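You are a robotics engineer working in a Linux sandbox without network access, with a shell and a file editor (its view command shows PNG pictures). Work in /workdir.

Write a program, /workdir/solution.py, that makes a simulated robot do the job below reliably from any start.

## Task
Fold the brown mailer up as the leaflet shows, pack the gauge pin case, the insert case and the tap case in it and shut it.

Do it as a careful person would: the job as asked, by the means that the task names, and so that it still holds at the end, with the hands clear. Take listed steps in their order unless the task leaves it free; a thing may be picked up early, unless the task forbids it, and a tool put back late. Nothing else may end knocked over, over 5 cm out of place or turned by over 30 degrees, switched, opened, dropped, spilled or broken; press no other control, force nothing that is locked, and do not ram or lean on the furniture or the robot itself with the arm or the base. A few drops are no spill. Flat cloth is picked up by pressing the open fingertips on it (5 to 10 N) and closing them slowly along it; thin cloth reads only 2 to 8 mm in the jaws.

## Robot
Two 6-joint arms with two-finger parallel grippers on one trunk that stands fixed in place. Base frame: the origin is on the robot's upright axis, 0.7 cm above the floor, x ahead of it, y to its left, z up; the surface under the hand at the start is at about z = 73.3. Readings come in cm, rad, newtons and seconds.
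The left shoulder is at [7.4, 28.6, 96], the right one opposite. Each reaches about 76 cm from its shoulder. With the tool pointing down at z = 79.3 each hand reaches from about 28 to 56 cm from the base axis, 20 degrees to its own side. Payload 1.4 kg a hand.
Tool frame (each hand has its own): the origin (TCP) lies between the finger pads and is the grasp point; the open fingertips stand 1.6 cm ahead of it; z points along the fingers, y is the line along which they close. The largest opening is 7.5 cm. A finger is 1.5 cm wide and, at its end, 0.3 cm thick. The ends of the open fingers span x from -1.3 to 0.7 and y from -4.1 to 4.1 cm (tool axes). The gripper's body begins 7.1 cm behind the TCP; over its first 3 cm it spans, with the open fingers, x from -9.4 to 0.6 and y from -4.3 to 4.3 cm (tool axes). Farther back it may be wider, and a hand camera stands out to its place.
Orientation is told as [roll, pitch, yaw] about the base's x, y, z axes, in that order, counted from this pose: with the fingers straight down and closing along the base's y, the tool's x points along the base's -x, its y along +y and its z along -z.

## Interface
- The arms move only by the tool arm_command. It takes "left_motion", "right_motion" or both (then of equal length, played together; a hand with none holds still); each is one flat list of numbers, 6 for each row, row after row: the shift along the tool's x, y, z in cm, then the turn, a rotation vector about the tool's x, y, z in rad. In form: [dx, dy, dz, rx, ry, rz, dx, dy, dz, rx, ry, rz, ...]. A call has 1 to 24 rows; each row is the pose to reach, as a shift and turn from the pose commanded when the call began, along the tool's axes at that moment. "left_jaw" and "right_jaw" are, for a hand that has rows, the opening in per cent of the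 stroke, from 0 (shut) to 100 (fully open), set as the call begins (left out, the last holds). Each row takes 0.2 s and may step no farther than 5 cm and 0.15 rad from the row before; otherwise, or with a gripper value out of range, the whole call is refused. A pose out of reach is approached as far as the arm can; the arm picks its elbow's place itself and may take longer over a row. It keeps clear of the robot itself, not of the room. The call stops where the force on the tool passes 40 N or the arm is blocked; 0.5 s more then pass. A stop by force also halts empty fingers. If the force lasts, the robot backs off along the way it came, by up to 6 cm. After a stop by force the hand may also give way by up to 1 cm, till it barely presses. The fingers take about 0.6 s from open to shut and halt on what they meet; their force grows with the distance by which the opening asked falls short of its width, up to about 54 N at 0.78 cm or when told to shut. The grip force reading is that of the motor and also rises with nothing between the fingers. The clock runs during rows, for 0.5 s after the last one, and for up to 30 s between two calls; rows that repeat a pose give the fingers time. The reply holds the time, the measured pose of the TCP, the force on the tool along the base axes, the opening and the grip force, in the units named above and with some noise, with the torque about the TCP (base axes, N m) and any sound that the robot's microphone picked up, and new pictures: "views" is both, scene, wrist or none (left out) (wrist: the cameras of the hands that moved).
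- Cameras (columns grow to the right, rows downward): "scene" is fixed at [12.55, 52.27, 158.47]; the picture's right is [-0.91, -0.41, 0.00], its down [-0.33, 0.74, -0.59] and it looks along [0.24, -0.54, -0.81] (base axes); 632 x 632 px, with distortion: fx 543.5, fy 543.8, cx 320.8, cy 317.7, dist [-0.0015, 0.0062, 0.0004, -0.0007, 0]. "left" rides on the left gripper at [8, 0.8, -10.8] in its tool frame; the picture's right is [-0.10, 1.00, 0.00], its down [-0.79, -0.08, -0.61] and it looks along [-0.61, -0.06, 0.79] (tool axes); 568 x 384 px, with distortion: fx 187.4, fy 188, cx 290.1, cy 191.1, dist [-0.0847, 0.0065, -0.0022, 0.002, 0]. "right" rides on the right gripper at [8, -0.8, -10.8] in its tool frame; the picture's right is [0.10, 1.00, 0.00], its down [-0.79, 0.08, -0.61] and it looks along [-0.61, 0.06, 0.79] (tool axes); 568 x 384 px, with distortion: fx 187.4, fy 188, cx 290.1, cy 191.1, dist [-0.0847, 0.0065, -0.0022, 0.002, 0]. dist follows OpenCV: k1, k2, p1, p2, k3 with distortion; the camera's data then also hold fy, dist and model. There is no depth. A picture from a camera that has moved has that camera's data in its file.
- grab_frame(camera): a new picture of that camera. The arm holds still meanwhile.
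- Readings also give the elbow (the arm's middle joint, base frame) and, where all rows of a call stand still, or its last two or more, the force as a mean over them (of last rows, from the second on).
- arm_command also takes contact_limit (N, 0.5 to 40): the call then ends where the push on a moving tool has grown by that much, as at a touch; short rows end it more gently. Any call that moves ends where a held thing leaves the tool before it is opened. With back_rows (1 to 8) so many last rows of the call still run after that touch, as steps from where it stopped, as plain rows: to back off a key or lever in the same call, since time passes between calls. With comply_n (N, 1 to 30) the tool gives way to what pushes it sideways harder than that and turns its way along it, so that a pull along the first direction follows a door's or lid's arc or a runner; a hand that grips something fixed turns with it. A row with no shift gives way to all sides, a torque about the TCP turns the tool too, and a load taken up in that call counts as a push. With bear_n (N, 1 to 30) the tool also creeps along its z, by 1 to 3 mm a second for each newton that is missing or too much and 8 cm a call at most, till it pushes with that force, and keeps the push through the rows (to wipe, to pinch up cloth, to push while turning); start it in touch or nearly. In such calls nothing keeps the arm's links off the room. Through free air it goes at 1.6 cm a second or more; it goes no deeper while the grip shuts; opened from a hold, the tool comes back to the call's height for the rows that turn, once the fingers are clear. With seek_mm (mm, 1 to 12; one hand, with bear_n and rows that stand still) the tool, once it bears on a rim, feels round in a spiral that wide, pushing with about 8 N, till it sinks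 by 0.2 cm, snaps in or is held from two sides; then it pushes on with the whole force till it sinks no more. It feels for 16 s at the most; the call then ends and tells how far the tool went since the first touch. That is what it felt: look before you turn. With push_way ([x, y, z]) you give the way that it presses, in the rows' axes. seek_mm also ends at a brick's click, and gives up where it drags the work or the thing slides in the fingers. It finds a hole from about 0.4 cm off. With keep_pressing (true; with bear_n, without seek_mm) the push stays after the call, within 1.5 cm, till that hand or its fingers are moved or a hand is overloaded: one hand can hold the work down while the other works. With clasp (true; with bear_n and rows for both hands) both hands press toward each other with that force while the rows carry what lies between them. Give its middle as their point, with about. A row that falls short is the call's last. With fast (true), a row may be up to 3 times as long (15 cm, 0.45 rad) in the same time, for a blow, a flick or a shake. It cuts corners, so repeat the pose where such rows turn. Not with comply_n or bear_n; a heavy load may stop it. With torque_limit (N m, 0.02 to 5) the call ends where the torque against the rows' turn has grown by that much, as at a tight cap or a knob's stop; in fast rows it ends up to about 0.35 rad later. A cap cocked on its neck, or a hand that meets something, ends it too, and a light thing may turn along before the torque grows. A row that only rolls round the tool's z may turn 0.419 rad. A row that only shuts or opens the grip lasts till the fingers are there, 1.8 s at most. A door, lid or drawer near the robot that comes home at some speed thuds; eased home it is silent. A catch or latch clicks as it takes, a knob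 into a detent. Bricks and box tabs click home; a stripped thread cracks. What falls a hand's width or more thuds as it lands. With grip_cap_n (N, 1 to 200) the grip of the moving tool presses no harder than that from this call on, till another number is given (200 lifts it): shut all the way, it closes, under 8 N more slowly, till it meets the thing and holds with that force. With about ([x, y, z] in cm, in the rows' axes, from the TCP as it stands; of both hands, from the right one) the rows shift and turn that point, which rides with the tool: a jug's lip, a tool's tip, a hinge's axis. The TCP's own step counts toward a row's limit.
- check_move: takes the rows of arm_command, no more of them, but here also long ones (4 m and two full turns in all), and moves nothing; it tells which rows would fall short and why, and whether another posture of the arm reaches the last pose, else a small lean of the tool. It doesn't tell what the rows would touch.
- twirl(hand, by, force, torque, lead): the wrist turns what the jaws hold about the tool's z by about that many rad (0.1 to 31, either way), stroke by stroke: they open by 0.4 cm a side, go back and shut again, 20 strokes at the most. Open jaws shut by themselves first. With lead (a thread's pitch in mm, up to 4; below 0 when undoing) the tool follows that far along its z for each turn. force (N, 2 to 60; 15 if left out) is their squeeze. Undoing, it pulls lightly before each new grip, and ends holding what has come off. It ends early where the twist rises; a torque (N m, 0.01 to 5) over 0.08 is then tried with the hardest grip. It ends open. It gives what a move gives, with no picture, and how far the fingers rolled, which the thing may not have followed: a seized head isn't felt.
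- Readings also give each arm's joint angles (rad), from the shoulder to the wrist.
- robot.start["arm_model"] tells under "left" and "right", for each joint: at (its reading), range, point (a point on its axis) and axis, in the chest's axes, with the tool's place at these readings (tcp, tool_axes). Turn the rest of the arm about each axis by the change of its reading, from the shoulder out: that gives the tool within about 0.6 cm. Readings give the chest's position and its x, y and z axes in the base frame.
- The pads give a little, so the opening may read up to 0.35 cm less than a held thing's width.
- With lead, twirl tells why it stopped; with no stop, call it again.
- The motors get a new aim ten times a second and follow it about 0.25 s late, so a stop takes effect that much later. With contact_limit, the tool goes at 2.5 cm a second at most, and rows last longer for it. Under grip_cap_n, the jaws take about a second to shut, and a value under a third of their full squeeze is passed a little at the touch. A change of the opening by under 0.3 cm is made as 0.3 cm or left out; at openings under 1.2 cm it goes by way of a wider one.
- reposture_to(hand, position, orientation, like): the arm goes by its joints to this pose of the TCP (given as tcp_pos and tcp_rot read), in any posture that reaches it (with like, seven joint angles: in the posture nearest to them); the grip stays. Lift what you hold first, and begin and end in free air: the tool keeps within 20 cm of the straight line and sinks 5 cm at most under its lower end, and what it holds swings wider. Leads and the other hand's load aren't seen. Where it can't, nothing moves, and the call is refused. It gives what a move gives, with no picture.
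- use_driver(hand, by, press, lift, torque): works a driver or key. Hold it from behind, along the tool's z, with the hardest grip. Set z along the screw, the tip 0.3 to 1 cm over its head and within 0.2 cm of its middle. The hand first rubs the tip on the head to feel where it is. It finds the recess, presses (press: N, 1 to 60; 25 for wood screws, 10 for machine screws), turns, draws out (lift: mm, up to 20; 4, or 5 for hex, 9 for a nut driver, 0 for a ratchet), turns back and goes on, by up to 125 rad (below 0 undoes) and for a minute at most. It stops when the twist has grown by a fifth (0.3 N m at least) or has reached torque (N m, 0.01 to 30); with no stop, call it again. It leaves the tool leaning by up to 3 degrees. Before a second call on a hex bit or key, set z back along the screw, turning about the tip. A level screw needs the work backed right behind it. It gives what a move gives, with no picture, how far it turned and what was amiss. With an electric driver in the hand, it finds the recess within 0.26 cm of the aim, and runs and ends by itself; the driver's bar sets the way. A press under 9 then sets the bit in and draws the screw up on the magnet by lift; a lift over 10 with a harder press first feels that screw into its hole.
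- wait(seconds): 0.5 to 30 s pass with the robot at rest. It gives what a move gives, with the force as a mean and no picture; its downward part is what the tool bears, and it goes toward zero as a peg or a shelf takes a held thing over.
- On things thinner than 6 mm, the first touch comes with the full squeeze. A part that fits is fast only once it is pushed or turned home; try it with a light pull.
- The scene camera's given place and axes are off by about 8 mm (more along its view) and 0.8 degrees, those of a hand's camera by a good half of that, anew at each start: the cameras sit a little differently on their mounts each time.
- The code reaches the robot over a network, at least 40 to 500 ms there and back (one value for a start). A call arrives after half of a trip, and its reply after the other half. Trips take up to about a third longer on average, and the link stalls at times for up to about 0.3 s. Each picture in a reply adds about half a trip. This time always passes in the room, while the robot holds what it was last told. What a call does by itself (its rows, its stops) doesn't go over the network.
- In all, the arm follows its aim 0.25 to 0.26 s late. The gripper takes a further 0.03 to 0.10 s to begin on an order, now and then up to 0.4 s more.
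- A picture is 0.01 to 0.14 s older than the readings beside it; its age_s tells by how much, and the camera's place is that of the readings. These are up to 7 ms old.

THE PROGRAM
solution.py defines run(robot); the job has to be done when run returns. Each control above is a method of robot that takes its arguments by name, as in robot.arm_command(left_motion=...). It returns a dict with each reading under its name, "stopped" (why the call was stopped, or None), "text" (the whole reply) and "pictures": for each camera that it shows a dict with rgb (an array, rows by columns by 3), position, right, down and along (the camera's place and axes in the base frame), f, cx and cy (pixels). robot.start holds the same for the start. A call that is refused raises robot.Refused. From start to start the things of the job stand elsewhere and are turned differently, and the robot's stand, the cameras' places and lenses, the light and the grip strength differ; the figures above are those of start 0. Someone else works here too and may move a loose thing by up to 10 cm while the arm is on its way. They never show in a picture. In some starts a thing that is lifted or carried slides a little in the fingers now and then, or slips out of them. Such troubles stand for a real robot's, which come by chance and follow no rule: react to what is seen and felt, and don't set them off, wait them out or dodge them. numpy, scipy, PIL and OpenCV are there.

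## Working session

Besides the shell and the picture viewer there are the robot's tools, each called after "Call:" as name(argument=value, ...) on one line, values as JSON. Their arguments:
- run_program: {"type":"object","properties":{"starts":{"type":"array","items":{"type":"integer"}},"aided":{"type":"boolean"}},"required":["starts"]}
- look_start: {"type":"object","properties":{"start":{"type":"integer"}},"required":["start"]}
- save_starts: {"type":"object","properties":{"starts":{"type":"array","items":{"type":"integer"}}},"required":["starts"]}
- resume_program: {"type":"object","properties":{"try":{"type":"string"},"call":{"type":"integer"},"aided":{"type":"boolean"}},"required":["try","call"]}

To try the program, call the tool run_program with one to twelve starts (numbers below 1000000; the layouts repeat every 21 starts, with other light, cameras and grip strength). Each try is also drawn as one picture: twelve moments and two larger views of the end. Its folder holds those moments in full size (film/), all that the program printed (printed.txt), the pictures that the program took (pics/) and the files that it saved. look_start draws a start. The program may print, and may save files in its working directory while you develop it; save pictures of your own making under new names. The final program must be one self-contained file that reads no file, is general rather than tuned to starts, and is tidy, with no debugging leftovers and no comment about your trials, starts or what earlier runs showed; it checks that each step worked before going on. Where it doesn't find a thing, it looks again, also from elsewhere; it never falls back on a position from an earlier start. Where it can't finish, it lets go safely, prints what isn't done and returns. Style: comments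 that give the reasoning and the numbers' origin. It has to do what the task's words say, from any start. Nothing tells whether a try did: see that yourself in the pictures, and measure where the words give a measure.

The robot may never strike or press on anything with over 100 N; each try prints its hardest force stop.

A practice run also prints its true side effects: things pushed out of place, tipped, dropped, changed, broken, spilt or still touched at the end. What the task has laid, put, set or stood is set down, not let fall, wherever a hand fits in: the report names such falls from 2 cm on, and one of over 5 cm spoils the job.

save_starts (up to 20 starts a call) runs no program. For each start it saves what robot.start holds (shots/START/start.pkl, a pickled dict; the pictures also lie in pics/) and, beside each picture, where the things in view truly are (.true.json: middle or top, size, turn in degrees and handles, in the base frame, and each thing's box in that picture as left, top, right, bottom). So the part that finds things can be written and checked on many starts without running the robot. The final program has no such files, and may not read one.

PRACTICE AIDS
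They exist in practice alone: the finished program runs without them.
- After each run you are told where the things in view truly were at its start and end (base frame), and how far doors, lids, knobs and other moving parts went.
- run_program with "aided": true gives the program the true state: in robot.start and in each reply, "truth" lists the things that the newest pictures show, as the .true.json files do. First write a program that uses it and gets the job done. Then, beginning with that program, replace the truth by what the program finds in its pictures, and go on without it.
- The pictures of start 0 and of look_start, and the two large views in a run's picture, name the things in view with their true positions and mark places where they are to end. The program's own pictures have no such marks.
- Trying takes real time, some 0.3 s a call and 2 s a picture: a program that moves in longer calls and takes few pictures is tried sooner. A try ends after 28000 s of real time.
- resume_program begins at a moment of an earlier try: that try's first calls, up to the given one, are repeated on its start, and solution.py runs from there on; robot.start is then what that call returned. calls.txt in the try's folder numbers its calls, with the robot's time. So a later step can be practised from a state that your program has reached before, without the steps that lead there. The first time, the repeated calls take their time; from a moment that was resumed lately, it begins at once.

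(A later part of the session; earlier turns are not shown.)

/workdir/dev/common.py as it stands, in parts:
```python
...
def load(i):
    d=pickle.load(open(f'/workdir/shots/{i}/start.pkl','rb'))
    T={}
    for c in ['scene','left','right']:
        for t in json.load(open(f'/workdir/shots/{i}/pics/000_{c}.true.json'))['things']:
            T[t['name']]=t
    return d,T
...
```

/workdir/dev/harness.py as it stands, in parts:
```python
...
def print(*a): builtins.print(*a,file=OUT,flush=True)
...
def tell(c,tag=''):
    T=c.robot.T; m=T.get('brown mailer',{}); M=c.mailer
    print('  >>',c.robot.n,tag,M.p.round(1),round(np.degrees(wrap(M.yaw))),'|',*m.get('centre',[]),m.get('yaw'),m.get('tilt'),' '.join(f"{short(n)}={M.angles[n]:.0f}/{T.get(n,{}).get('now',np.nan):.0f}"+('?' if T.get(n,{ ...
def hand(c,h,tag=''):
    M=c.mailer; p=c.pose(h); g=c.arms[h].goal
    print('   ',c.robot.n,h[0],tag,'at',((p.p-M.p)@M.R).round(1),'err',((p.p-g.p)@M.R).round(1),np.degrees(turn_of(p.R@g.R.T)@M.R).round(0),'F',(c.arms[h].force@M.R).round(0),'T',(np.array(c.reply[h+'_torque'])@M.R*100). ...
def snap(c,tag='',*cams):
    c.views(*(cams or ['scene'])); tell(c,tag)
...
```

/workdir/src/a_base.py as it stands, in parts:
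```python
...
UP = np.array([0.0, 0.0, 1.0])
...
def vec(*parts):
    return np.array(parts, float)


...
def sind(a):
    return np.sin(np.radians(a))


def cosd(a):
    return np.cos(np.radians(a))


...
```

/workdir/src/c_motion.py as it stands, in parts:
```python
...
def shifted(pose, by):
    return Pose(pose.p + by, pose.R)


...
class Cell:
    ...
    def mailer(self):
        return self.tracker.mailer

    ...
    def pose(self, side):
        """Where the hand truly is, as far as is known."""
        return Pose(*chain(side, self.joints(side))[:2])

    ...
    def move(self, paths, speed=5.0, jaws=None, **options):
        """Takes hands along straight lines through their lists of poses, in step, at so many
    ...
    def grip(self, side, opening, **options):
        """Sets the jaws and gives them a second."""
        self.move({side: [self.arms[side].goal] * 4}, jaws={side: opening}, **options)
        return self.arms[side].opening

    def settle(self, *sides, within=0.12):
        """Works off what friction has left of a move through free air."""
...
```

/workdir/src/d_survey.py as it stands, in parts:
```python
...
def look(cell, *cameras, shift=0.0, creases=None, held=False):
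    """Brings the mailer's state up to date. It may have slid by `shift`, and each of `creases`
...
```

```bash
cd /workdir; cat src/d_survey.py dev/harness.py dev/mk.py dev/dry.py dev/out.sh dev/pics.py dev/env.py dev/x1.py dev/x2.py
```

```text
# ------------------------------------------------------------------ finding things

PLAN = np.stack(np.meshgrid(np.arange(0, 96.0), np.arange(-70, 71.0), indexing="ij"), -1)


def from_above(tracker, views, paint):
    """A plan of the bench at 1 cm a cell: the mean over the views of paint(view), where they see it."""
    points = np.dstack([PLAN, np.full(PLAN.shape[:2], tracker.bench.z)])
    total, count = 0.0, 0.5
    for view in views:
        tracker.aim(view)
        uv = view.project(points)
        seen = sample(view.clear, uv / GRID) * (unit(points - view.p) @ view.R[:, 2] > 0.4)
        total, count = total + seen * sample(np.float32(paint(view)), uv), count + seen
    return np.float32(total / count)


def find_blank(tracker, views):
    """x, y and yaw of the flat blank: its outline is tried at every place and turn."""
    plan = from_above(tracker, views, lambda view: 2 * view.card * (view.light > 4.4) - 1)
    found = []
    for yaw in np.radians(np.arange(0, 360, 3)):
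        shape = np.zeros((71, 71), np.float32)
        for panel in PANELS.values():
            cv2.fillPoly(shape, [np.int32(np.round((panel.outline @ turn(yaw * UP).T)[:, 1::-1] + 35))], 1)
        match = cv2.filter2D(plan, -1, 2 * shape - cv2.dilate(shape, np.ones((7, 7))), borderType=cv2.BORDER_CONSTANT)
        found.append((match.max(), *PLAN.reshape(-1, 2)[match.argmax()], yaw))
    return max(found)[1:]


def find_bench_edge(tracker, views):
    """The near edge is the straight line with most pale grey behind it and most dark before it."""
    plan = from_above(tracker, views, lambda view: np.where(view.light > 4.6, view.card < 0.5, -1.0))
    y = np.arange(-40, 41.0)
    edge, slope = (grid.reshape(-1, 1) for grid in np.meshgrid(np.arange(12, 46, 0.5), np.arange(-0.3, 0.3, 0.01)))
    step = sum(np.sign(by) * sample(plan, np.stack(np.broadcast_arrays(y + 70, edge + slope * y + by), -1))
               for by in (-3, -1.5, -0.5, 0.5, 1.5, 3)).sum(1)
    tracker.bench.edge, tracker.bench.slope = edge[step.argmax(), 0], slope[step.argmax(), 0]


def survey(cell):
    """Finds the flat blank, and uses it as a chart to measure the errors of arms and cameras."""
    tracker = cell.tracker
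    for side in sorted(SIDE, key=lambda side: -SIDE[side] * cell.pose(side).p[1]):
        cell.travel(side, Pose(*chain(side, PARKED)[:2]), STROKE)
    rounds = [cell.views()]
    tracker.grey = {view.name: view.grey for view in rounds[0]}
    for z, x, tip in (((0, -0.3, -1), (0, 1, 0), (38, 12, 12)), ((0.7, -0.4, -1), (0, 1, 0), (34, 12, 14)),
                      ((0.3, -0.8, -1), (-1, 0, 0), (40, 11, 12)), ((0.3, -0.2, -1), (-1, 0.6, 0), (44, 12, 9))):
        for side, s in SIDE.items():
            flip = vec(1, s, 1)
            cell.travel(side, Pose(tip * flip + cell.bench.z * UP, axes(z * flip, x * flip)))
        rounds.append(cell.views(*SIDE))
    for k, side in enumerate(SIDE):
        mounts = [tracker.find_fingertips(views[k], cell.arms[side].opening) for views in rounds]
        mounts = [mount for mount in mounts if mount is not None]
        print(len(mounts), np.median(mounts, 0), np.std(mounts, 0))
        if mounts:
            tracker.reset(tracker.AT[side + "_mount"][:3], np.median(mounts, 0), 0.06)
    every = sum(rounds, [])
    tracker.reset(tracker.AT["place"], find_blank(tracker, every), [2, 2, 0.1])
    for views in rounds:
        for view in views[:2]:
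            tracker.moved_to(view.name, view.q)
        tracker.fit(views, WIDE)
    find_bench_edge(tracker, every)


WIDE = (2.5, 1.5, 1.0, 0.6, 0.4, 0.25, 0.25)


def look(cell, *cameras, shift=0.0, creases=None, held=False):
    """Brings the mailer's state up to date. It may have slid by `shift`, and each of `creases`
    may lie anywhere in its (low, high)."""
    tracker = cell.tracker
    views = cell.views(*cameras)
    creases = creases or {}
    if shift:
        tracker.reset(tracker.AT["place"], tracker.part("place"), [shift, shift, 0.08 * shift])
        tracker.reset(tracker.AT["lift"], 0, [0.3, 0.05, 0.03] if held else [0.02, 0.003, 0.002])
    if shift >= 1:
        steady = ~np.any([~EVERY_PANEL] + [CARRIED[name] for name in creases], 0)
        tracker.search_place(views, shift, 0.1 * shift, steady)
    for name, (low, high) in creases.items():
        tracker.scan_crease(views, [name] + [name.replace("wall top", "inner wall")] * ("top" in name), low, high)
    return tracker.fit(views, WIDE[2:])

import pickle,builtins,base64,traceback,zlib,time
np.set_printoptions(precision=2,suppress=True,linewidth=200)
OUT=open('out.txt','w')
def print(*a): builtins.print(*a,file=OUT,flush=True)
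def short(n): return ''.join(w[0] for w in n.split()).upper() if n!='lid' else 'LID'
class Spy:
    def __init__(s,r): s.r=r; s.start=r.start; s.Refused=r.Refused; s.log=[dict(r.start)]; s.n=globals().get('CALL',0); s.cell=None; s.marks={}; s.T={}; s.eat(r.start)
    def eat(s,d):
        for t in d.get('truth') or []: s.T[t['name'].replace('brown mailer ','')]=dict(t,n=s.n)
    def __getattr__(s,name):
        def f(**k):
            d=getattr(s.r,name)(**k); s.n+=1; s.eat(d); e=dict(d); e['n']=s.n
            if name=='grab_frame': e={**{a:b for a,b in s.cell.reply.items() if a!='pictures'},**e}; e['x']=s.cell.tracker.x.copy(); e['P']=s.cell.tracker.P.astype(float)
            e['pictures']={n:{**p,'rgb':cv2.imencode('.jpg',p['rgb'][...,::-1],[1,96,cv2.IMWRITE_JPEG_SAMPLING_FACTOR,cv2.IMWRITE_JPEG_SAMPLING_FACTOR_444])[1]} for n,p in (d.get('pictures') or {}).items()}
            s.log.append(e)
            odd=[l for l in d['text'].split('\n') if l and not l.startswith(('left_','right_','left j','right j','time','chest','stop','gripper_'))]
            if name=='arm_command' and (odd or d['stopped']): print('  !!',s.n,d['stopped'],*[o[:200] for o in odd])
            return d
        return f
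def mark(c,name):
    r,rep=c.robot,c.reply; r.marks[r.n]=zlib.compress(pickle.dumps(dict(arms={h:{k:(tuple(v) if isinstance(v,Pose) else v) for k,v in a.__dict__.items()} for h,a in c.arms.items()},
        tr={k:v for k,v in c.tracker.__dict__.items() if k not in('mailer','bench')},bench=c.bench.__dict__,cell={k:v for k,v in c.__dict__.items() if k not in('robot','reply','arms','tracker','bench')})))
    print('== MARK',r.n,name,'t',rep['time_s'],'cpu',round(time.process_time()))
def restore(c,blob):
    S=pickle.loads(zlib.decompress(blob))
    for h,a in S['arms'].items(): c.arms[h].__dict__.update({k:(Pose(*v) if isinstance(v,tuple) else v) for k,v in a.items()})
    c.tracker.__dict__.update(S['tr']); c.bench.__dict__.update(S['bench']); c.__dict__.update(S['cell']); c.tracker.refresh()
def tell(c,tag=''):
    T=c.robot.T; m=T.get('brown mailer',{}); M=c.mailer
    print('  >>',c.robot.n,tag,M.p.round(1),round(np.degrees(wrap(M.yaw))),'|',*m.get('centre',[]),m.get('yaw'),m.get('tilt'),' '.join(f"{short(n)}={M.angles[n]:.0f}/{T.get(n,{}).get('now',np.nan):.0f}"+('?' if T.get(n,{}).get('n',-9)<c.robot.n-3 else '') for n in CREASES if abs(T.get(n,{}).get('now',0))>=3 or abs(M.angles[n])>=3))
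def hand(c,h,tag=''):
    M=c.mailer; p=c.pose(h); g=c.arms[h].goal
    print('   ',c.robot.n,h[0],tag,'at',((p.p-M.p)@M.R).round(1),'err',((p.p-g.p)@M.R).round(1),np.degrees(turn_of(p.R@g.R.T)@M.R).round(0),'F',(c.arms[h].force@M.R).round(0),'T',(np.array(c.reply[h+'_torque'])@M.R*100).round(0),'w',c.arms[h].opening)
def snap(c,tag='',*cams):
    c.views(*(cams or ['scene'])); tell(c,tag)
def run(robot):
    spy=Spy(robot); c=spy.cell=Cell(spy)
    if 'STATE' in globals(): restore(c,base64.b64decode(STATE)); c.take(robot.start)
    try: main(c); mark(c,'end')
    except Exception: print(traceback.format_exc()[-900:])
    finally: pickle.dump(spy.log,open('log.pkl','wb')); pickle.dump(spy.marks,open('marks.pkl','wb'))
_fit=Tracker.fit
def _spyfit(t,views,*a,**k):
    r=_fit(t,views,*a,**k)
    for v in views:
        if hasattr(v,'entry'): e=visible_edges(t.mailer,v); v.entry['edges']=(e.uv.astype(np.float32),e.silhouette)
    return r
Tracker.fit=_spyfit
_views=Cell.views
def _spyviews(c,*a):
    V=_views(c,*a)
    for v,e in zip(V,c.robot.log[-len(V):]): v.entry=e
    return V
Cell.views=_spyviews
# usage: mk.py exp.py [run call]  -> solution.py = src + harness + exp (+ state of that mark)
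import sys,glob,pickle,base64
s=''.join(open(f).read() for f in sorted(glob.glob('../src/[a-y]_*.py')))+open('harness.py').read()
if len(sys.argv)>2:
    r=sys.argv[2].split('_'); d=glob.glob(f'../runs/{int(r[0]):03d}_start'+(r[1] if r[1:] else '*'))[0]
    s+=f"CALL={sys.argv[3]}\nSTATE={base64.b64encode(pickle.load(open(d+'/marks.pkl','rb'))[int(sys.argv[3])])}\n"
open('../solution.py','w').write(s+open(sys.argv[1]).read())
# kinematic dry run of solution.py with pictures rendered from the model: dry.py start
import runpy,sys,os,pickle,numpy as np
from common import load
d,T=load(int(sys.argv[1])); os.chdir('/workdir/tmp'); g={'__name__':'sol'}; exec(compile(open('/workdir/solution.py').read(),'solution.py','exec'),g); globals().update({k:v for k,v in g.items() if k!='print'})
class Dry:
    Refused=RuntimeError
    def __init__(s):
        s.start=s.d=d; m=T['brown mailer']; s.m=Mailer(vec(*m['centre']),turn(np.radians(m['yaw'])*UP)); s.c=Cell(s)
        if 'STATE' in g:
            restore(s.c,base64.b64decode(STATE)); s.m=s.c.mailer
        s.P={h:a.told for h,a in s.c.arms.items()}; s.start=s.arm_command()
    def arm_command(s,**k):
        e=s.d=dict(s.d,stopped=None,text=''); e['time_s']+=.5+.2*max([0]+[len(k.get(h+'_motion',[]))//6 for h in SIDE])
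        if k: e['pictures']={}
        for h in SIDE:
            p,R=s.P[h][:2]
            if h+'_motion' in k:
                m=np.array(k[h+'_motion'][-6:]); Q=R@turn(m[3:]); p,R=p-TIP*R[:,2]+R@m[:3]+TIP*Q[:,2],Q; s.P[h]=Pose(p,R)
            q=joints_for(h,p,R)[0]; q=np.clip(np.delete(e[h+'_joint angles'],2),q-LAG,q+LAG); p,R=chain(h,q)[:2]
            e[h+'_joint angles']=np.insert(q,2,0); e[h+'_tcp_pos']=p-TIP*R[:,2]; e[h+'_tcp_rot']=Rotation.from_matrix(R@FINGERS_DOWN).as_euler('xyz')
            if h+'_jaw' in k: e[h+'_gripper_width']=max(.26,k[h+'_jaw']*.075)
        return e
    def wait(s,**k): return s.d
    def grab_frame(s,camera):
        v=View(camera,d['pictures'][camera]); v.q=np.delete(s.d.get(camera+'_joint angles',np.zeros(7)),2); s.c.tracker.aim(v)
        uv=np.stack(np.meshgrid(np.arange(.5,v.light.shape[1],2),np.arange(.5,v.light.shape[0],2)),-1)
        hit=np.isfinite(card_depth(s.m,v.p,v.rays(uv).reshape(-1,3))).reshape(uv.shape[:2]); im=cv2.resize(np.uint8(np.where(hit[...,None],[180,155,120],[165,165,165])),None,fx=2,fy=2)
        if camera in SIDE:
            a=chain(camera,v.q+s.c.tracker.offset(camera))
            for sg in (1,-1): cv2.fillConvexPoly(im,cv2.convexHull(np.int32(16*v.project(a.p+((vec((0.55,0.03,0),(0.55,0.2,0),(0.6,0.65,-2.4),(-2.8,0,-2.4),(-0.7,0,-0.15))+[0,s.d[camera+'_gripper_width']/2,0])*[1,sg,1])@a.R.T))),(30,30,30),cv2.LINE_AA,4)
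        return dict(pictures={camera:{**d['pictures'][camera],'rgb':im}},text='',stopped=None)
run(Dry())
cd /workdir; n=$(ls runs | tail -1 | cut -c1-3); for d in runs/${n}_*; do echo $d; tail -${1:-70} $d/out.txt; done; date
# usage: pics.py run[_start] cols scale n n n ...  (call numbers; suffix o = overlay of the state believed after that look)
exec(open('env.py').read())
r=sys.argv[1].split('_'); d=glob.glob(f'../runs/{int(r[0]):03d}_start'+(r[1] if r[1:] else '*'))[0]; L=pickle.load(open(d+'/log.pkl','rb')); ims=[]; k=float(sys.argv[3])
for a in sys.argv[4:]:
    e=[e for e in L if e.get('n')==int(a)][0]
    for n,p in e['pictures'].items():
        im=cv2.imdecode(p['rgb'],1)[...,::-1]; im=(255*(im/255)**.8).astype('uint8')
        for u,s in zip(*e.get('edges',((),()))): cv2.circle(im,tuple(np.round(u).astype(int)),0 if n=='scene' else 1,(255,0,0) if s else (0,0,255),-1)
        if n=='scene':
            v=View(n,{**p,'rgb':im}); x=e['x'][Tracker.AT['place']]; u=v.project(vec(x[0],x[1],79)); h=v.f[0]/norm(v.p-vec(x[0],x[1],79))*21; z=192/h
            im=cv2.warpAffine(im,np.array([[z,0,284-z*u[0]],[0,z,192-z*u[1]]]),(568,384),flags=cv2.INTER_CUBIC)
        im=cv2.resize(im,None,fx=k,fy=k,interpolation=cv2.INTER_AREA); cv2.putText(im,a+n[0],(3,14),0,.5,(255,255,0)); ims.append(im)
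sheet(ims,int(sys.argv[2]))
import pickle,glob,sys,time,os
from PIL import Image
for f in sorted(glob.glob('/workdir/src/[a-y]_*.py')): exec(compile(open(f).read(),f,'exec'))
np.set_printoptions(precision=2,suppress=True,linewidth=200)
def rq(d,h): return np.delete(d[h+'_joint angles'],2)
def rpose(d,h):
    R=Rotation.from_euler('xyz',d[h+'_tcp_rot']).as_matrix()@np.diag([-1.,1,-1]); return Pose(d[h+'_tcp_pos']+TIP*R[:,2],R)
def mkviews(t,d):
    for h in SIDE: t.moved_to(h,rq(d,h))
    sp=np.vstack([arm_beads(h,rq(d,h)+t.offset(h),d[h+'_gripper_width']) for h in SIDE])
    return [t.view(n,p,sp) for n,p in d.get('pictures',{}).items()]
def overlay(m,v,mask=True):
    im=(255*(v.rgb/255)**.8).astype('uint8')
    if mask: im[::GRID,::GRID][v.clear<.5]=(0,160,255)
    e=visible_edges(m,v)
    for u,s in zip(e.uv,e.silhouette): cv2.circle(im,tuple(np.round(u).astype(int)),1,(255,0,0) if s else (0,0,255),-1)
    return im
def sheet(ims,cols,f='/workdir/tmp/a.png'):
    w=max(i.shape[1] for i in ims); rows=[ims[k:k+cols] for k in range(0,len(ims),cols)]
    W=Image.new('RGB',(w*cols,sum(max(i.shape[0] for i in r) for r in rows))); y=0
    for r in rows:
        for k,i in enumerate(r): W.paste(Image.fromarray(i),(k*w,y))
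        y+=max(i.shape[0] for i in r)
    W.save(f)
def main(c):
    survey(c); tell(c,'survey'); print(c.bench.__dict__); mark(c,'surveyed'); h='left'
    c.travel('right',c.mailer.pose((16,-8,7),(-.5,0,-1),(1,0,0)))
    def at(roll,z=0,F=0,T=0,w=7.5):
        piv=vec(-4.5,-4.3,.15+z)
        return c.mailer.pose(piv+w/2*vec(0,-cosd(roll),sind(roll)),(.15,-sind(roll),-cosd(roll)),(-1,0,0),(0,0,-F),(-T,0,0))
    c.travel(h,at(-3,1.5)); look(c); c.settle(h); hand(c,h); mark(c,'hover')
    c.move({h:[at(-3,0,0)]},2); hand(c,h)
    c.move({h:[at(-3,0,5)]},2); hand(c,h)
    c.move({h:[at(-3,0,12,15)]},2); hand(c,h); snap(c,'press',h)
    c.grip(h,0,grip_cap_n=8); hand(c,h); snap(c,'squeeze',h,'right')
    for roll in (2,8,14,20):
        c.move({h:[at(roll,0,12,40,c.arms[h].opening)]},2); hand(c,h); snap(c,roll,h)
    snap(c,'','right')
def main(c):
    h='left'
    for cap,F,lean,sp,rolls in ((8,12,0,2,(0,3,6,9,13,18,24)),(18,18,0,2,(0,3,6,9,13,18,24)),(18,18,0,8,(20,))):
        def at(roll,z=0,F=0,T=0,w=7.5,y=-4.2):
            piv=vec(-5,y,.15+z)
            return c.mailer.pose(piv+w/2*vec(0,-cosd(roll),sind(roll)),(lean,-sind(roll),-cosd(roll)),(-1,0,0),(0,0,-F),(-T,0,0))
        c.move({h:[shifted(c.pose(h),2*UP),at(-2,1.5)]},5,{h:7.5}); look(c,'left','right',shift=1); c.settle(h); tell(c,f'try {cap}')
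        if c.robot.T['front wall']['now']>5: break
        c.move({h:[at(-2,0,0),at(-2,0,6,15)]},2); hand(c,h)
        c.grip(h,0,grip_cap_n=8); hand(c,h); w=c.arms[h].opening
        y=((c.pose(h).p-c.mailer.p)@c.mailer.R)[1]+w/2
        c.move({h:[at(-4,0,F,0,w,y)]},2); hand(c,h)
        c.move({h:[at(-3,0,F,F*1.5,w,y)]},2); hand(c,h)
        c.grip(h,0,grip_cap_n=cap); hand(c,h)
        for roll in rolls:
            c.move({h:[at(roll,0,F,F*3,w,y)]},sp); hand(c,h); snap(c,roll,h)
            if c.arms[h].opening<5: break
```

View /workdir/start0/pics/000_scene.png

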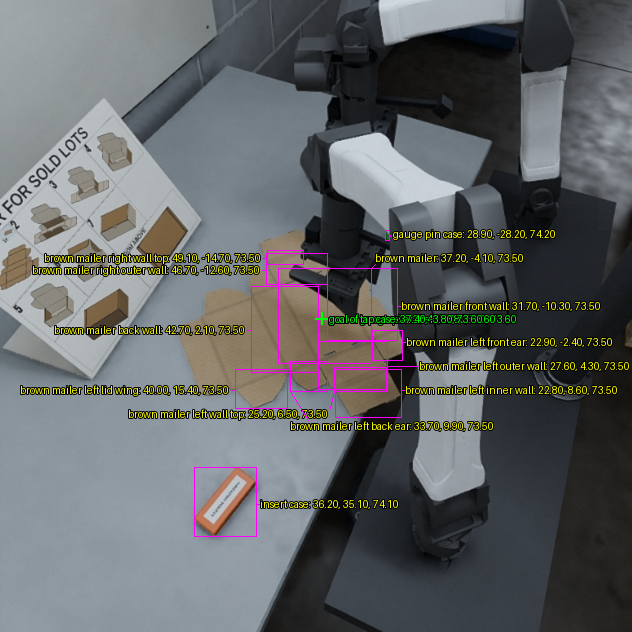

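```bash
cd /workdir; cat runs/016_start3/out.txt | tail -22; head -24 runs/017_start3/out.txt; cd dev; python - <<'E'
import pickle
for r in ('016','017'):
    L=pickle.load(open(f'../runs/{r}_start3/log.pkl','rb'))
    print(r,[(e.get('n'),list(e['pictures'])) for e in L if e.get('pictures') and e.get('n',0)>28])
E
```

```text
5 [-0.54 -0.29 -0.59] [0.01 0.   0.02]
  >> 21 survey [41.6  1.1 74.4] -110 | 42.0 0.8 74.2 -110.0 0 
{'z': np.float64(74.21527206031709), 'edge': np.float64(31.0), 'slope': np.float64(0.05000000000000032), 'depth': 65.0}
== MARK 21 surveyed t 37.0 cpu 1
    30 l  at [-4.5 -8.1  1.4] err [ 0.  -0.1  0.1] [-0.  0. -0.] F [ 0.  6. -2.] T [-3. -1. -4.] w 7.5
== MARK 30 hover t 49.5 cpu 1
    31 l  at [-4.5 -8.2  0.1] err [-0.  -0.1  0.2] [-0.  0.  0.] F [-2. -0.  5.] T [-18.   3.  -8.] w 7.5
    32 l  at [-4.4 -8.2  0.1] err [ 0.1 -0.1  0.1] [-0.  0.  0.] F [-1. -1.  8.] T [-28.   5.  -8.] w 7.48
    33 l  at [-4.4 -8.3 -0. ] err [ 0.1 -0.3  0. ] [-1.  0.  0.] F [ 0.  4. 16.] T [-66.  12.  -8.] w 7.46
  >> 34 press [41.6  1.1 74.4] -110 | 42.0 0.8 74.2 -110.0 0 
    35 l  at [-4.5 -8.6 -0.2] err [-0.  -0.5 -0.1] [-1.  0.  0.] F [-0. -0. 15.] T [44. 13. -0.] w 6.17
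  >> 37 squeeze [41.6  1.1 74.4] -110 | 41.8 0.9 74.2 -110.0 0 
    38 l  at [-4.7 -8.4  0.2] err [-0.2 -1.  -0. ] [-2.  1.  0.] F [ 1. -5. 14.] T [58. 21. -0.] w 6.15
  >> 39 2 [41.6  1.1 74.4] -110 | 41.8 0.9 74.2 -110.0 0 FW=0/6
    40 l  at [-4.6 -7.8  0.4] err [-0.1 -0.5 -0.1] [-1.  1.  0.] F [-1. -5. 13.] T [26. 18.  2.] w 4.09
  >> 41 8 [41.6  1.1 74.4] -110 | 41.8 0.9 74.2 -110.0 0 
    42 l  at [-4.6 -6.5  0.2] err [-0.1 -0.2 -0.5] [-1.  0.  0.] F [ 0. -3. 11.] T [-5. 15.  1.] w 0.06
  >> 43 14 [41.6  1.1 74.4] -110 | 41.6 0.9 74.2 -109.0 0 
    44 l  at [-4.5 -6.2  0.2] err [-0.  -1.9  0. ] [-4.  1.  1.] F [-0. -6. 13.] T [-3. 22.  2.] w 0.02
  >> 45 20 [41.6  1.1 74.4] -110 | 41.6 0.9 74.2 -109.0 0 
  >> 46  [41.6  1.1 74.4] -110 | 41.6 0.9 74.2 -109.0 0 
== MARK 46 end t 67.8 cpu 2
  >> 34 try 8 [41.6  1.1 74.5] -110 | 42.0 0.8 74.2 -110.0 0 
    35 l  at [-4.9 -8.2 -0.1] err [ 0.1 -0.3 -0.1] [-1.  0.  0.] F [ 0. -0.  8.] T [ 24.  11. -10.] w 7.5
    36 l  at [-4.8 -8.5 -0. ] err [ 0.2 -0.5 -0. ] [-1. -0.  0.] F [-1. -0.  8.] T [19.  0. -4.] w 5.31
    37 l  at [-4.8 -8.7 -0.1] err [ 0.2 -0.3 -0.1] [-1. -1.  0.] F [0. 2. 9.] T [ 8. -2. -4.] w 4.56
    38 l  at [-4.9 -8.8 -0.1] err [ 0.1 -0.3 -0.2] [-1. -0.  0.] F [-2. -4. 12.] T [44.  1. -3.] w 4.54
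    39 l  at [-4.9 -8.8 -0.1] err [ 0.1 -0.3 -0.2] [-1. -0.  0.] F [-1. -4. 14.] T [40. -0.  2.] w 4.54
    40 l  at [-5.1 -8.8 -0. ] err [-0.1 -0.4 -0.2] [-1.  1.  0.] F [ 0. -4. 13.] T [51. 16. 13.] w 4.54
  >> 41 0 [41.6  1.1 74.5] -110 | 42.2 0.6 74.2 -110.0 0 
  >> 47 try 18 [42.1  0.9 74.5] -110 | 42.5 0.6 74.2 -110.0 0 
    48 l  at [-5.  -8.3 -0.1] err [-0.  -0.3 -0.1] [-1. -0.  0.] F [-0. -3.  7.] T [23.  9. -1.] w 7.5
    49 l  at [-5.  -8.4 -0.1] err [ 0.  -0.5 -0.1] [-1. -0.  0.] F [-0. -2.  8.] T [19. -0.  8.] w 5.46
    50 l  at [-4.7 -8.8 -0.3] err [ 0.3 -0.3 -0.3] [-1. -1.  0.] F [ 1.  3. 21.] T [-30.   9.  -2.] w 4.98
    51 l  at [-4.9 -8.8 -0.3] err [ 0.1 -0.4 -0.3] [-1. -0.  0.] F [-0. -5. 19.] T [67. 18.  1.] w 4.77
    52 l  at [-4.9 -8.8 -0.3] err [ 0.1 -0.4 -0.3] [-1. -0.  0.] F [-0. -3. 18.] T [56.  8. -0.] w 4.75
    53 l  at [-4.9 -8.8 -0.1] err [ 0.1 -0.4 -0.3] [-1.  1.  0.] F [ 1. -4. 18.] T [71. 25.  8.] w 4.75
  >> 54 0 [42.1  0.9 74.5] -110 | 42.6 0.5 74.2 -110.0 0 FW=0/3
  >> 57 try 18 [42.4  0.7 74.5] -110 | 42.7 0.4 74.2 -110.0 0 
    58 l  at [-5.2 -8.4 -0.1] err [-0.2 -0.5 -0.2] [-1.  0.  0.] F [-1. -4.  8.] T [21.  4.  8.] w 7.5
    59 l  at [-5.1 -8.6 -0.1] err [-0.1 -0.7 -0.1] [-2. -0.  0.] F [-0. -1.  8.] T [19. -0.  6.] w 5.14
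    60 l  at [-4.9 -9.  -0.3] err [ 0.1 -0.4 -0.3] [-1. -0.  0.] F [ 1.  2. 21.] T [-6. 15. -6.] w 4.62
    61 l  at [-5.  -9.  -0.3] err [-0.  -0.3 -0.3] [-1.  0.  0.] F [-1. -4. 18.] T [65.  5.  5.] w 4.62
    62 l  at [-5.  -9.  -0.3] err [-0.  -0.4 -0.3] [-1.  0.  0.] F [-2. -4. 20.] T [66.  7. -0.] w 4.62
    63 l  at [-4.9 -7.4  0.1] err [ 0.1  1.1 -0.9] [ 2. -1. -1.] F [-1. -1. 15.] T [ 3. 12.  3.] w 0.67
  >> 64 20 [42.4  0.7 74.5] -110 | 42.6 0.3 74.2 -110.0 0 
016 [(34, ['left']), (36, ['left']), (37, ['right']), (39, ['left']), (41, ['left']), (43, ['left']), (45, ['left']), (46, ['right'])]
017 [(32, ['left']), (33, ['right']), (41, ['left']), (43, ['left']), (44, ['right']), (54, ['left']), (56, ['left']), (57, ['right']), (64, ['left'])]
```

```bash
cd /workdir; ls runs; for r in 009 010; do cat runs/${r}_*/out.txt | cut -c1-170 | head -40; done; cd dev; python pics.py 16 2 1 34 36 39 41
```

```text
003_start20
005_start20
006_start20
007_start20
008_start20
009_start14
010_start14
011_start14
012_start14
013_start10
013_start14
013_start3
014_start3
015_start3
016_start3
017_start3
1 l tip [30.18 29.82 93.44] err [ 0.2 -0.2  0. ] F [1.8, 0.4, 2.0]
1 r tip [47.11 -2.65 84.8 ] err [0.2 0.4 0.3] F [-6.9, -6.1, -1.8]
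2 r tip [46.53 -3.21 77.1 ] err [-0.3 -0.1  1.2] F [-0.1, -0.2, 2.4]
3 r tip [47.15 -2.77 75.04] err [0.2 0.3 2.1] F [-3.5, -2.3, 5.8]
4 r tip [39.62  0.25 75.03] err [3.4 0.3 2. ] F [6.5, 3.1, 6.1]
    >> dragged [41.9, -1.2, 74.6] -112.0 0 
5 r tip [35.67  2.27 75.05] err [3.9 1.  2. ] F [5.1, 2.0, 5.7]
    >> dragged [39.1, 0.7, 74.6] -107.0 0 
6 r tip [33.84  2.47 75.05] err [3.6 1.9 2. ] F [5.6, 2.6, 5.3]
    >> dragged [37.9, 1.2, 74.6] -103.0 0 
7 r tip [36.95  2.07 75.06] err [-0.9  0.8  1.6] F [-6.9, -4.4, 5.7]
8 r tip [37.77  1.68 81.48] err [-0.1  0.5 -1. ] F [-0.8, -0.2, -0.9]
    >>  [38.2, 1.1, 74.6] -104.0 0 
9 r tip [40.38 -5.52 78.34] err [ 0.2  0.1 -0.1] F [2.8, 3.3, -0.9]
10 r tip [40.87 -4.75 74.88] err [0.7 0.8 3.4] F [-7.6, -6.2, 20.2]
11 l tip [29.59  9.9  82.42] err [-0.1  0.5  0.1] F [0.0, 1.9, 1.7]
12 l tip [29.92  9.56 73.46] err [0.2 0.1 0.6] F [-2.4, 2.3, 9.6]
    >>  [38.8, 1.7, 74.6] -104.0 0 
13 l tip [34.36  8.16 73.8 ] err [-0.2 -0.   0.5] F [-3.9, 2.1, 2.8]
    >> under [39.1, 1.8, 74.6] -104.0 0 
14 l tip [34.32  8.78 74.37] err [-0.7  0.7 -0.9] F [-0.9, 0.3, -4.1]
    >> (-8, -1) [39.2, 1.9, 74.6] -104.0 0 FW=1
15 l tip [34.03  9.02 76.07] err [-1.   0.9 -1.2] F [-0.8, -0.1, -6.3]
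    >> (-8, 1) [39.6, 2.0, 74.6] -105.0 0 FW=4
16 l tip [34.39  9.32 76.86] err [-1.6  1.4 -1.9] F [-2.1, 0.1, -5.1]
    >> (-7, 2.5) [40.1, 2.2, 74.6] -108.0 0 FW=3
17 l tip [36.43  8.03 78.86] err [-0.5  0.4 -0.9] F [0.1, -0.3, -3.2]
    >> (-6, 3.5) [40.3, 2.3, 74.6] -109.0 0 FW=1
18 l tip [38.44  7.15 80.29] err [-0.  -0.1  0.4] F [-4.1, 1.9, 1.4]
    >> (-4.5, 3.5) [40.3, 2.3, 74.6] -109.0 0 FW=1
19 l tip [35.8   8.03 78.64] err [-0.2  0.2 -0.7] F [4.2, -1.9, -2.6]
    >> (-7, 3) [40.3, 2.3, 74.6] -109.0 0 FW=1
20 l tip [32.86  8.68 77.19] err [-0.2  0.1 -0.6] F [3.9, -1.8, -2.4]
    >> (-10, 1.5) [40.4, 2.3, 74.6] -109.0 0 FW=1
21 l tip [39.82  6.94 79.68] err [-0.1  0.1  0.3] F [-4.0, 3.1, 1.5]
    >> (-3, 3) [40.4, 2.3, 74.6] -109.0 0 FW=1
22 l tip [40.54  6.85 78.98] err [-0.3  0.2  0.1] F [-4.3, 2.4, 1.7]
    >> (-2, 2.5) [40.4, 2.3, 74.6] -109.0 0 FW=1
23 l tip [38.34  7.19 79.48] err [ 0.4 -0.2 -0.3] F [4.6, -2.7, -3.8]
    >> (-5, 3.5) [40.4, 2.3, 74.6] -109.0 0 FW=1
1 r tip [ 40.75 -21.45  84.2 ] err [ 0.5 -0.2 -0.4] F [3.5, 0.2, -1.2]
2 l tip [32.67  8.31 73.77] err [-0.3 -0.1 -0.2] F [0.4, 0.4, 3.1]
    >>  [39.5, 1.3, 74.6] -102.0 0 FW=1
3 l tip [32.96  8.66 74.29] err [-0.1  0.2  0.1] F [-2.6, 1.1, 1.5]
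    >>  [39.5, 1.3, 74.6] -102.0 0 FW=4
4 l tip [32.54  8.91 75.36] err [-0.8  0.5 -0. ] F [-13.0, 2.3, 5.6]
    >>  [39.1, 1.3, 74.6] -102.0 0 FW=20
       T [-0.49, -0.58, 0.19] 1.66 [-0.18 -0.76  1.9 ]
5 l tip [32.55  8.91 75.37] err [-0.8  0.5 -0. ] F [-13.1, 1.9, 5.3]
    >> 45 [39.1, 1.3, 74.6] -102.0 0 FW=20
       T [-0.52, -0.65, 0.25] 1.63 [-0.18 -0.76  1.9 ]
6 l tip [35.24  7.81 76.75] err [ 1.3 -0.4  0.9] F [-0.5, -0.4, -0.9]
    >> 60 [40.5, 0.6, 74.6] -103.0 0 FW=54
       T [-0.22, -0.33, 0.04] 0.26 [-1.35 -5.    1.62]
7 l tip [33.89  8.11 76.8 ] err [ 0.4 -0.2  0.3] F [1.4, -1.5, -0.2]
    >> back10 [39.2, 0.7, 74.6] -104.0 0 FW=49
       T [0.02, -0.06, -0.02] 0.26 [-0.32 -0.56  0.41]
8 l tip [33.84  8.31 76.74] err [ 0.3 -0.  -0.1] F [1.1, -2.3, -2.4]
    >> open [40.1, 0.5, 74.6] -105.0 0 FW=26
       T [-0.03, -0.07, 0.07] 5.22 [-0.11 -0.44  0.41]
9 l tip [37.18  6.65 77.96] err [ 1.5 -0.2  1.9] F [-4.6, 3.3, 5.9]
    >> 75 [42.0, -0.8, 74.6] -105.0 0 FW=70 LBE=1
       T [0.13, -0.4, 0.22] 0.26 [-0.5  -5.68  1.48]
10 l tip [37.97  6.47 78.02] err [ 1.6 -0.3  1.9] F [-3.0, 3.3, 5.0]
    >> 90 [42.1, -0.8, 74.6] -105.0 0 FW=85 LBE=1
       T [0.05, -0.33, 0.15] 0.26 [ 0.06 -5.7   0.76]
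11 l tip [37.42  6.43 78.1 ] err [ 1.6 -0.4  1. ] F [3.9, -3.2, 3.9]
    >> back10 [41.8, -0.8, 74.6] -106.0 0 FW=78 LBE=1
       T [0.18, -0.14, -0.04] 0.26 [ 0.41 -3.1  -0.23]
12 l tip [36.32  6.69 77.39] err [ 0.5 -0.2  0. ] F [2.3, -1.6, -0.2]
    >> open [42.8, -1.2, 74.6] -107.0 0 FW=43 LBE=1
       T [0.05, -0.08, 0.0] 5.22 [-0.04 -0.79 -0.31]
14 l tip [36.32  6.69 77.39] err [ 0.5 -0.2  0. ] F [3.6, -1.8, -0.9]
    >> waited [42.8, -1.2, 74.6] -107.0 0 FW=43 LBE=1
15 l tip [39.54  5.16 78.74] err [0.2 0.1 2.7] F [-6.5, 4.0, 8.0]
    >> 95 [42.7, -1.9, 74.6] -106.0 0 FW=94 LBE=1
       T [-0.15, -0.06, 0.07] 0.26 [ 0.28 -1.89  1.05]
16 l tip [40.38  4.99 78.53] err [0.4 0.1 2.6] F [-7.5, 5.0, 7.1]
    >> 110 [42.7, -1.9, 74.6] -106.0 0 FW=109 LBE=1
       T [-0.05, -0.15, 0.11] 0.26 [ 0.43 -2.35  0.58]
```

View /workdir/tmp/a.png

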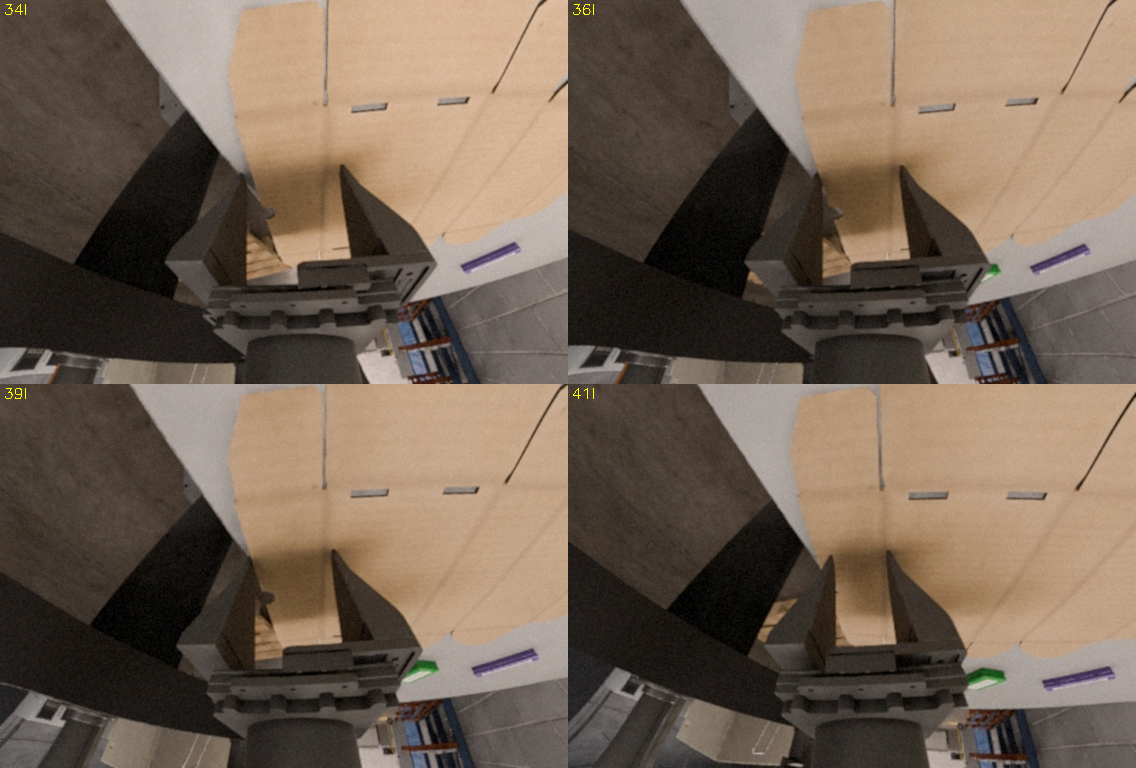

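```bash
cd /workdir/dev; cat > x3.py <<'E'
def main(c):
    h='left'
    for cap,F,sp,rolls in ((12,22,2,(2,6,10,15,22,30)),(18,28,2,(2,6,10,15,22,30)),(6,20,2,(2,6,10,15,22,30))):
        def at(roll,z=0,F=0,T=0,w=7.5,y=-4.0):
            piv=vec(-5,y,.15+z)
            return c.mailer.pose(piv+w/2*vec(0,-cosd(roll),sind(roll)),(0,-sind(roll),-cosd(roll)),(-1,0,0),(0,0,-F),(-T,0,0))
        c.move({h:[shifted(c.pose(h),2*UP),at(-2,1.5)]},5,{h:7.5}); look(c,'left','right',shift=1); c.settle(h); tell(c,f'try {cap}')
        if c.robot.T['front wall']['now']>5: break
        c.move({h:[at(-2,0,0),at(-2,0,F,(F-7)*3.75)]},3); hand(c,h)
        c.grip(h,0,grip_cap_n=cap); hand(c,h); w=c.arms[h].opening
        y=((c.pose(h).p-c.mailer.p)@c.mailer.R)[1]+w/2
        for roll in rolls:
            c.move({h:[at(roll,0,F,F*w/2+15,w,y)]},sp); hand(c,h); snap(c,roll,h)
            if c.arms[h].opening<5: break
E
python mk.py x3.py 16 30
```

```text
(no output)
```

Call:
resume_program(try="016_start3", call=30, aided=true)

```text
start 3: the program ran to its end; ended at 105 s after 42 calls; force stops 0; side effects: none; picture: runs/018_start3/film.png
truly, at the start (base frame, cm): brown mailer middle [42.0, 0.8, 74.2], turned -110.0 degrees; gauge pin case middle [44.8, -24.6, 74.9], turned -126.0 degrees; brown mailer inside top [42.4, 0.6, 74.4], turned -110.0 degrees; insert case middle [55.7, 45.8, 74.9], turned -39.0 degrees; tap case middle [61.0, -29.6, 74.9], turned -155.0 degrees; brown mailer front wall middle [34.2, 3.6, 74.2], turned to 0.0 degrees (shut 90.0, open 0.0); brown mailer left front ear middle [38.4, 14.7, 74.2], turned to -0.0 degrees (shut 90.0, open 0.0); brown mailer right front ear middle [30.3, -7.6, 74.2], turned to -0.0 degrees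 (shut 90.0, open 0.0); brown mailer left outer wall middle [46.4, 12.8, 74.2], turned to -0.0 degrees (shut 90.0, open 0.0); brown mailer left wall top middle [47.5, 15.8, 74.2], turned to 0.0 degrees (shut 90.0, open 0.0); brown mailer right outer wall middle [37.7, -11.2, 74.2], turned to -0.0 degrees (shut 90.0, open 0.0); brown mailer left inner wall middle [48.6, 18.8, 74.2], turned to 0.0 degrees (shut 90.0, open 0.0); brown mailer right wall top middle [36.6, -14.3, 74.2], turned to 0.0 degrees (shut 90.0, open 0.0); brown mailer back wall middle [49.8, -2.1, 74.2], turned to -0.0 degrees (shut 90.0, open 0.0); brown mailer right inner wall middle [35.5, -17.2, 74.2], turned to 0.0 degrees (shut 90.0, open 0.0); brown mailer left back ear middle [53.7, 9.1, 74.2], turned to 0.0 degrees (shut 90.0, open 0.0)
truly, at the end (base frame, cm): brown mailer middle [42.0, 0.7, 74.2], turned -110.0 degrees; gauge pin case middle [44.8, -24.6, 74.9], turned -126.0 degrees; brown mailer inside top [42.3, 0.5, 74.4], turned -110.0 degrees; insert case middle [55.7, 45.8, 74.9], turned -39.0 degrees; tap case middle [61.0, -29.6, 74.9], turned -155.0 degrees; brown mailer front wall middle [34.2, 3.5, 74.6], turned to 8.0 degrees (shut 90.0, open 0.0); brown mailer left front ear middle [38.4, 14.6, 74.6], turned to 0.0 degrees (shut 90.0, open 0.0); brown mailer right front ear middle [30.3, -7.7, 74.6], turned to 0.0 degrees (shut 90.0, open 0.0); brown mailer left outer wall middle [46.3, 12.7, 74.2], turned to 0.0 degrees (shut 90.0, open 0.0); brown mailer right wall top middle [36.5, -14.4, 74.2], turned to -0.0 degrees (shut 90.0, open 0.0); brown mailer right inner wall middle [35.4, -17.3, 74.2], turned to -0.0 degrees (shut 90.0, open 0.0); brown mailer right outer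 wall middle [37.6, -11.3, 74.2], turned to 0.0 degrees (shut 90.0, open 0.0); brown mailer left wall top middle [47.4, 15.7, 74.2], turned to -0.0 degrees (shut 90.0, open 0.0); brown mailer left inner wall middle [48.5, 18.7, 74.2], turned to -0.0 degrees (shut 90.0, open 0.0); brown mailer back wall middle [49.8, -2.2, 74.2], turned to -0.0 degrees (shut 90.0, open 0.0); brown mailer left back ear middle [53.7, 9.0, 74.2], turned to 0.0 degrees (shut 90.0, open 0.0)
truly, parts that move: brown mailer front wall turns from 90 (shut) to 0 (open) degrees: 0 at the start, 0 to 32.1 on the way, 8 at the end; brown mailer left front ear turns from 90 (shut) to 0 (open) degrees: -0 at the start, -0 to -0 on the way, 0 at the end; brown mailer right front ear turns from 90 (shut) to 0 (open) degrees: -0 at the start, -0 to -0 on the way, 0 at the end; brown mailer left outer wall turns from 90 (shut) to 0 (open) degrees: -0 at the start, -0 to -0 on the way, 0 at the end; brown mailer left wall top turns from 90 (shut) to 0 (open) degrees: 0 at the start, 0 to 0 on the way, -0 at the end; brown mailer right outer wall turns from 90 (shut) to 0 (open) degrees: -0 at the start, -0 to -0 on the way, 0 at the end; brown mailer left inner wall turns from 90 (shut) to 0 (open) degrees: 0 at the start, 0 to 0 on the way, -0 at the end; brown mailer right wall top turns from 90 (shut) to 0 (open) degrees: 0 at the start, 0 to 0 on the way, -0 at the end
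```

```bash
sh /workdir/dev/out.sh
```

```text
runs/018_start3
  >> 37 try 12 [41.6  1.1 74.5] -110 | 42.0 0.8 74.2 -110.0 0 
    38 l  at [-5.1 -8.4 -0.3] err [-0.1 -0.7 -0.4] [-1.  0. -0.] F [ 0. -3. 24.] T [96. 16. -8.] w 7.5
    39 l  at [-5.2 -8.4 -0.5] err [-0.2 -0.6 -0.5] [-1.  0. -0.] F [ 1. -0. 23.] T [89. 12.  0.] w 6.87
    40 l  at [-5.1 -8.1 -0.2] err [-0.1  0.2 -0.5] [ 1.  1. -0.] F [-0. -2. 21.] T [91. 23. 11.] w 6.85
  >> 41 2 [41.6  1.1 74.5] -110 | 42.0 0.8 74.2 -110.0 0 
    42 l  at [-5.1 -8.   0.1] err [-0.1  0.3 -0.4] [ 1.  1. -0.] F [-0. -3. 21.] T [97. 21.  4.] w 6.83
  >> 43 6 [41.6  1.1 74.5] -110 | 42.0 0.8 74.2 -110.0 0 FW=0/8
    44 l  at [-5.2 -7.9  0.4] err [-0.2  0.4 -0.4] [ 1.  1. -0.] F [ 1. -2. 21.] T [103.  20.   6.] w 6.8
  >> 45 10 [41.6  1.1 74.5] -110 | 42.0 0.8 74.2 -110.0 0 FW=0/13
    46 l  at [-5.1 -7.8  0.6] err [-0.1  0.4 -0.4] [ 1.  1. -0.] F [-1. -3. 21.] T [99. 15.  7.] w 6.76
  >> 47 15 [41.6  1.1 74.5] -110 | 42.0 0.8 74.2 -110.0 0 FW=0/18
    48 l  at [-5.  -6.9  0.7] err [-0.   1.2 -0.7] [ 2. -0. -1.] F [ 0.  3. 21.] T [47. 20.  6.] w 4.83
  >> 49 22 [41.6  1.1 74.5] -110 | 41.9 0.8 74.2 -110.0 0 FW=0/3
  >> 53 try 18 [41.4  1.  74.5] -110 | 41.9 0.8 74.2 -110.0 0 FW=0/3
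    54 l  at [-5.3 -8.8 -0.9] err [-0.3 -1.  -1. ] [-2.  0. -0.] F [-1.  1. 27.] T [82.  8. -6.] w 7.46
    55 l  at [-5.2 -8.7 -1. ] err [-0.2 -1.  -1. ] [-2.  0. -0.] F [-1. -2. 28.] T [117.  11.  -7.] w 7.01
    56 l  at [-5.3 -8.5 -0.5] err [-0.3  0.2 -0.7] [ 0.  1. -0.] F [-0. -1. 25.] T [109.  27.  13.] w 7.01
  >> 57 2 [41.4  1.  74.5] -110 | 41.8 0.8 74.2 -110.0 0 FW=0/7
    58 l  at [-5.4 -8.4 -0.2] err [-0.4  0.3 -0.7] [ 1.  2. -0.] F [ 0. -2. 25.] T [114.  25.  10.] w 6.97
  >> 59 6 [41.4  1.  74.5] -110 | 41.8 0.8 74.2 -110.0 0 FW=0/11
    60 l  at [-5.4 -8.3  0.1] err [-0.4  0.4 -0.7] [ 1.  2. -0.] F [ 1. -1. 25.] T [111.  26.   8.] w 6.97
  >> 61 10 [41.4  1.  74.5] -110 | 41.8 0.8 74.2 -110.0 0 FW=0/13
    62 l  at [-5.3 -7.9  0.5] err [-0.3  0.6 -0.6] [ 1.  1. -0.] F [-0. -3. 25.] T [113.  23.   9.] w 6.93
  >> 63 15 [41.4  1.  74.5] -110 | 41.8 0.8 74.2 -110.0 0 FW=0/19
    64 l  at [-5.2 -8.3  0.8] err [-0.2  0.2 -0.6] [-0.  1. -1.] F [-0. -0. 25.] T [86. 12.  9.] w 5.69
  >> 65 22 [41.4  1.  74.5] -110 | 41.8 0.8 74.2 -110.0 0 FW=0/25
    66 l  at [-5.2 -8.2  1.2] err [-0.2  0.1 -0.7] [ 0.  1. -1.] F [-1. -2. 27.] T [83. 28. -1.] w 5.4
  >> 67 30 [41.4  1.  74.5] -110 | 41.8 0.8 74.2 -110.0 0 FW=0/32
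  >> 72 try 6 [41.5  0.9 74.5] -110 | 42.0 0.7 74.2 -110.0 0 FW=0/8
== MARK 72 end t 105.1 cpu 1
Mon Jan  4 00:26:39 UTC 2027
```

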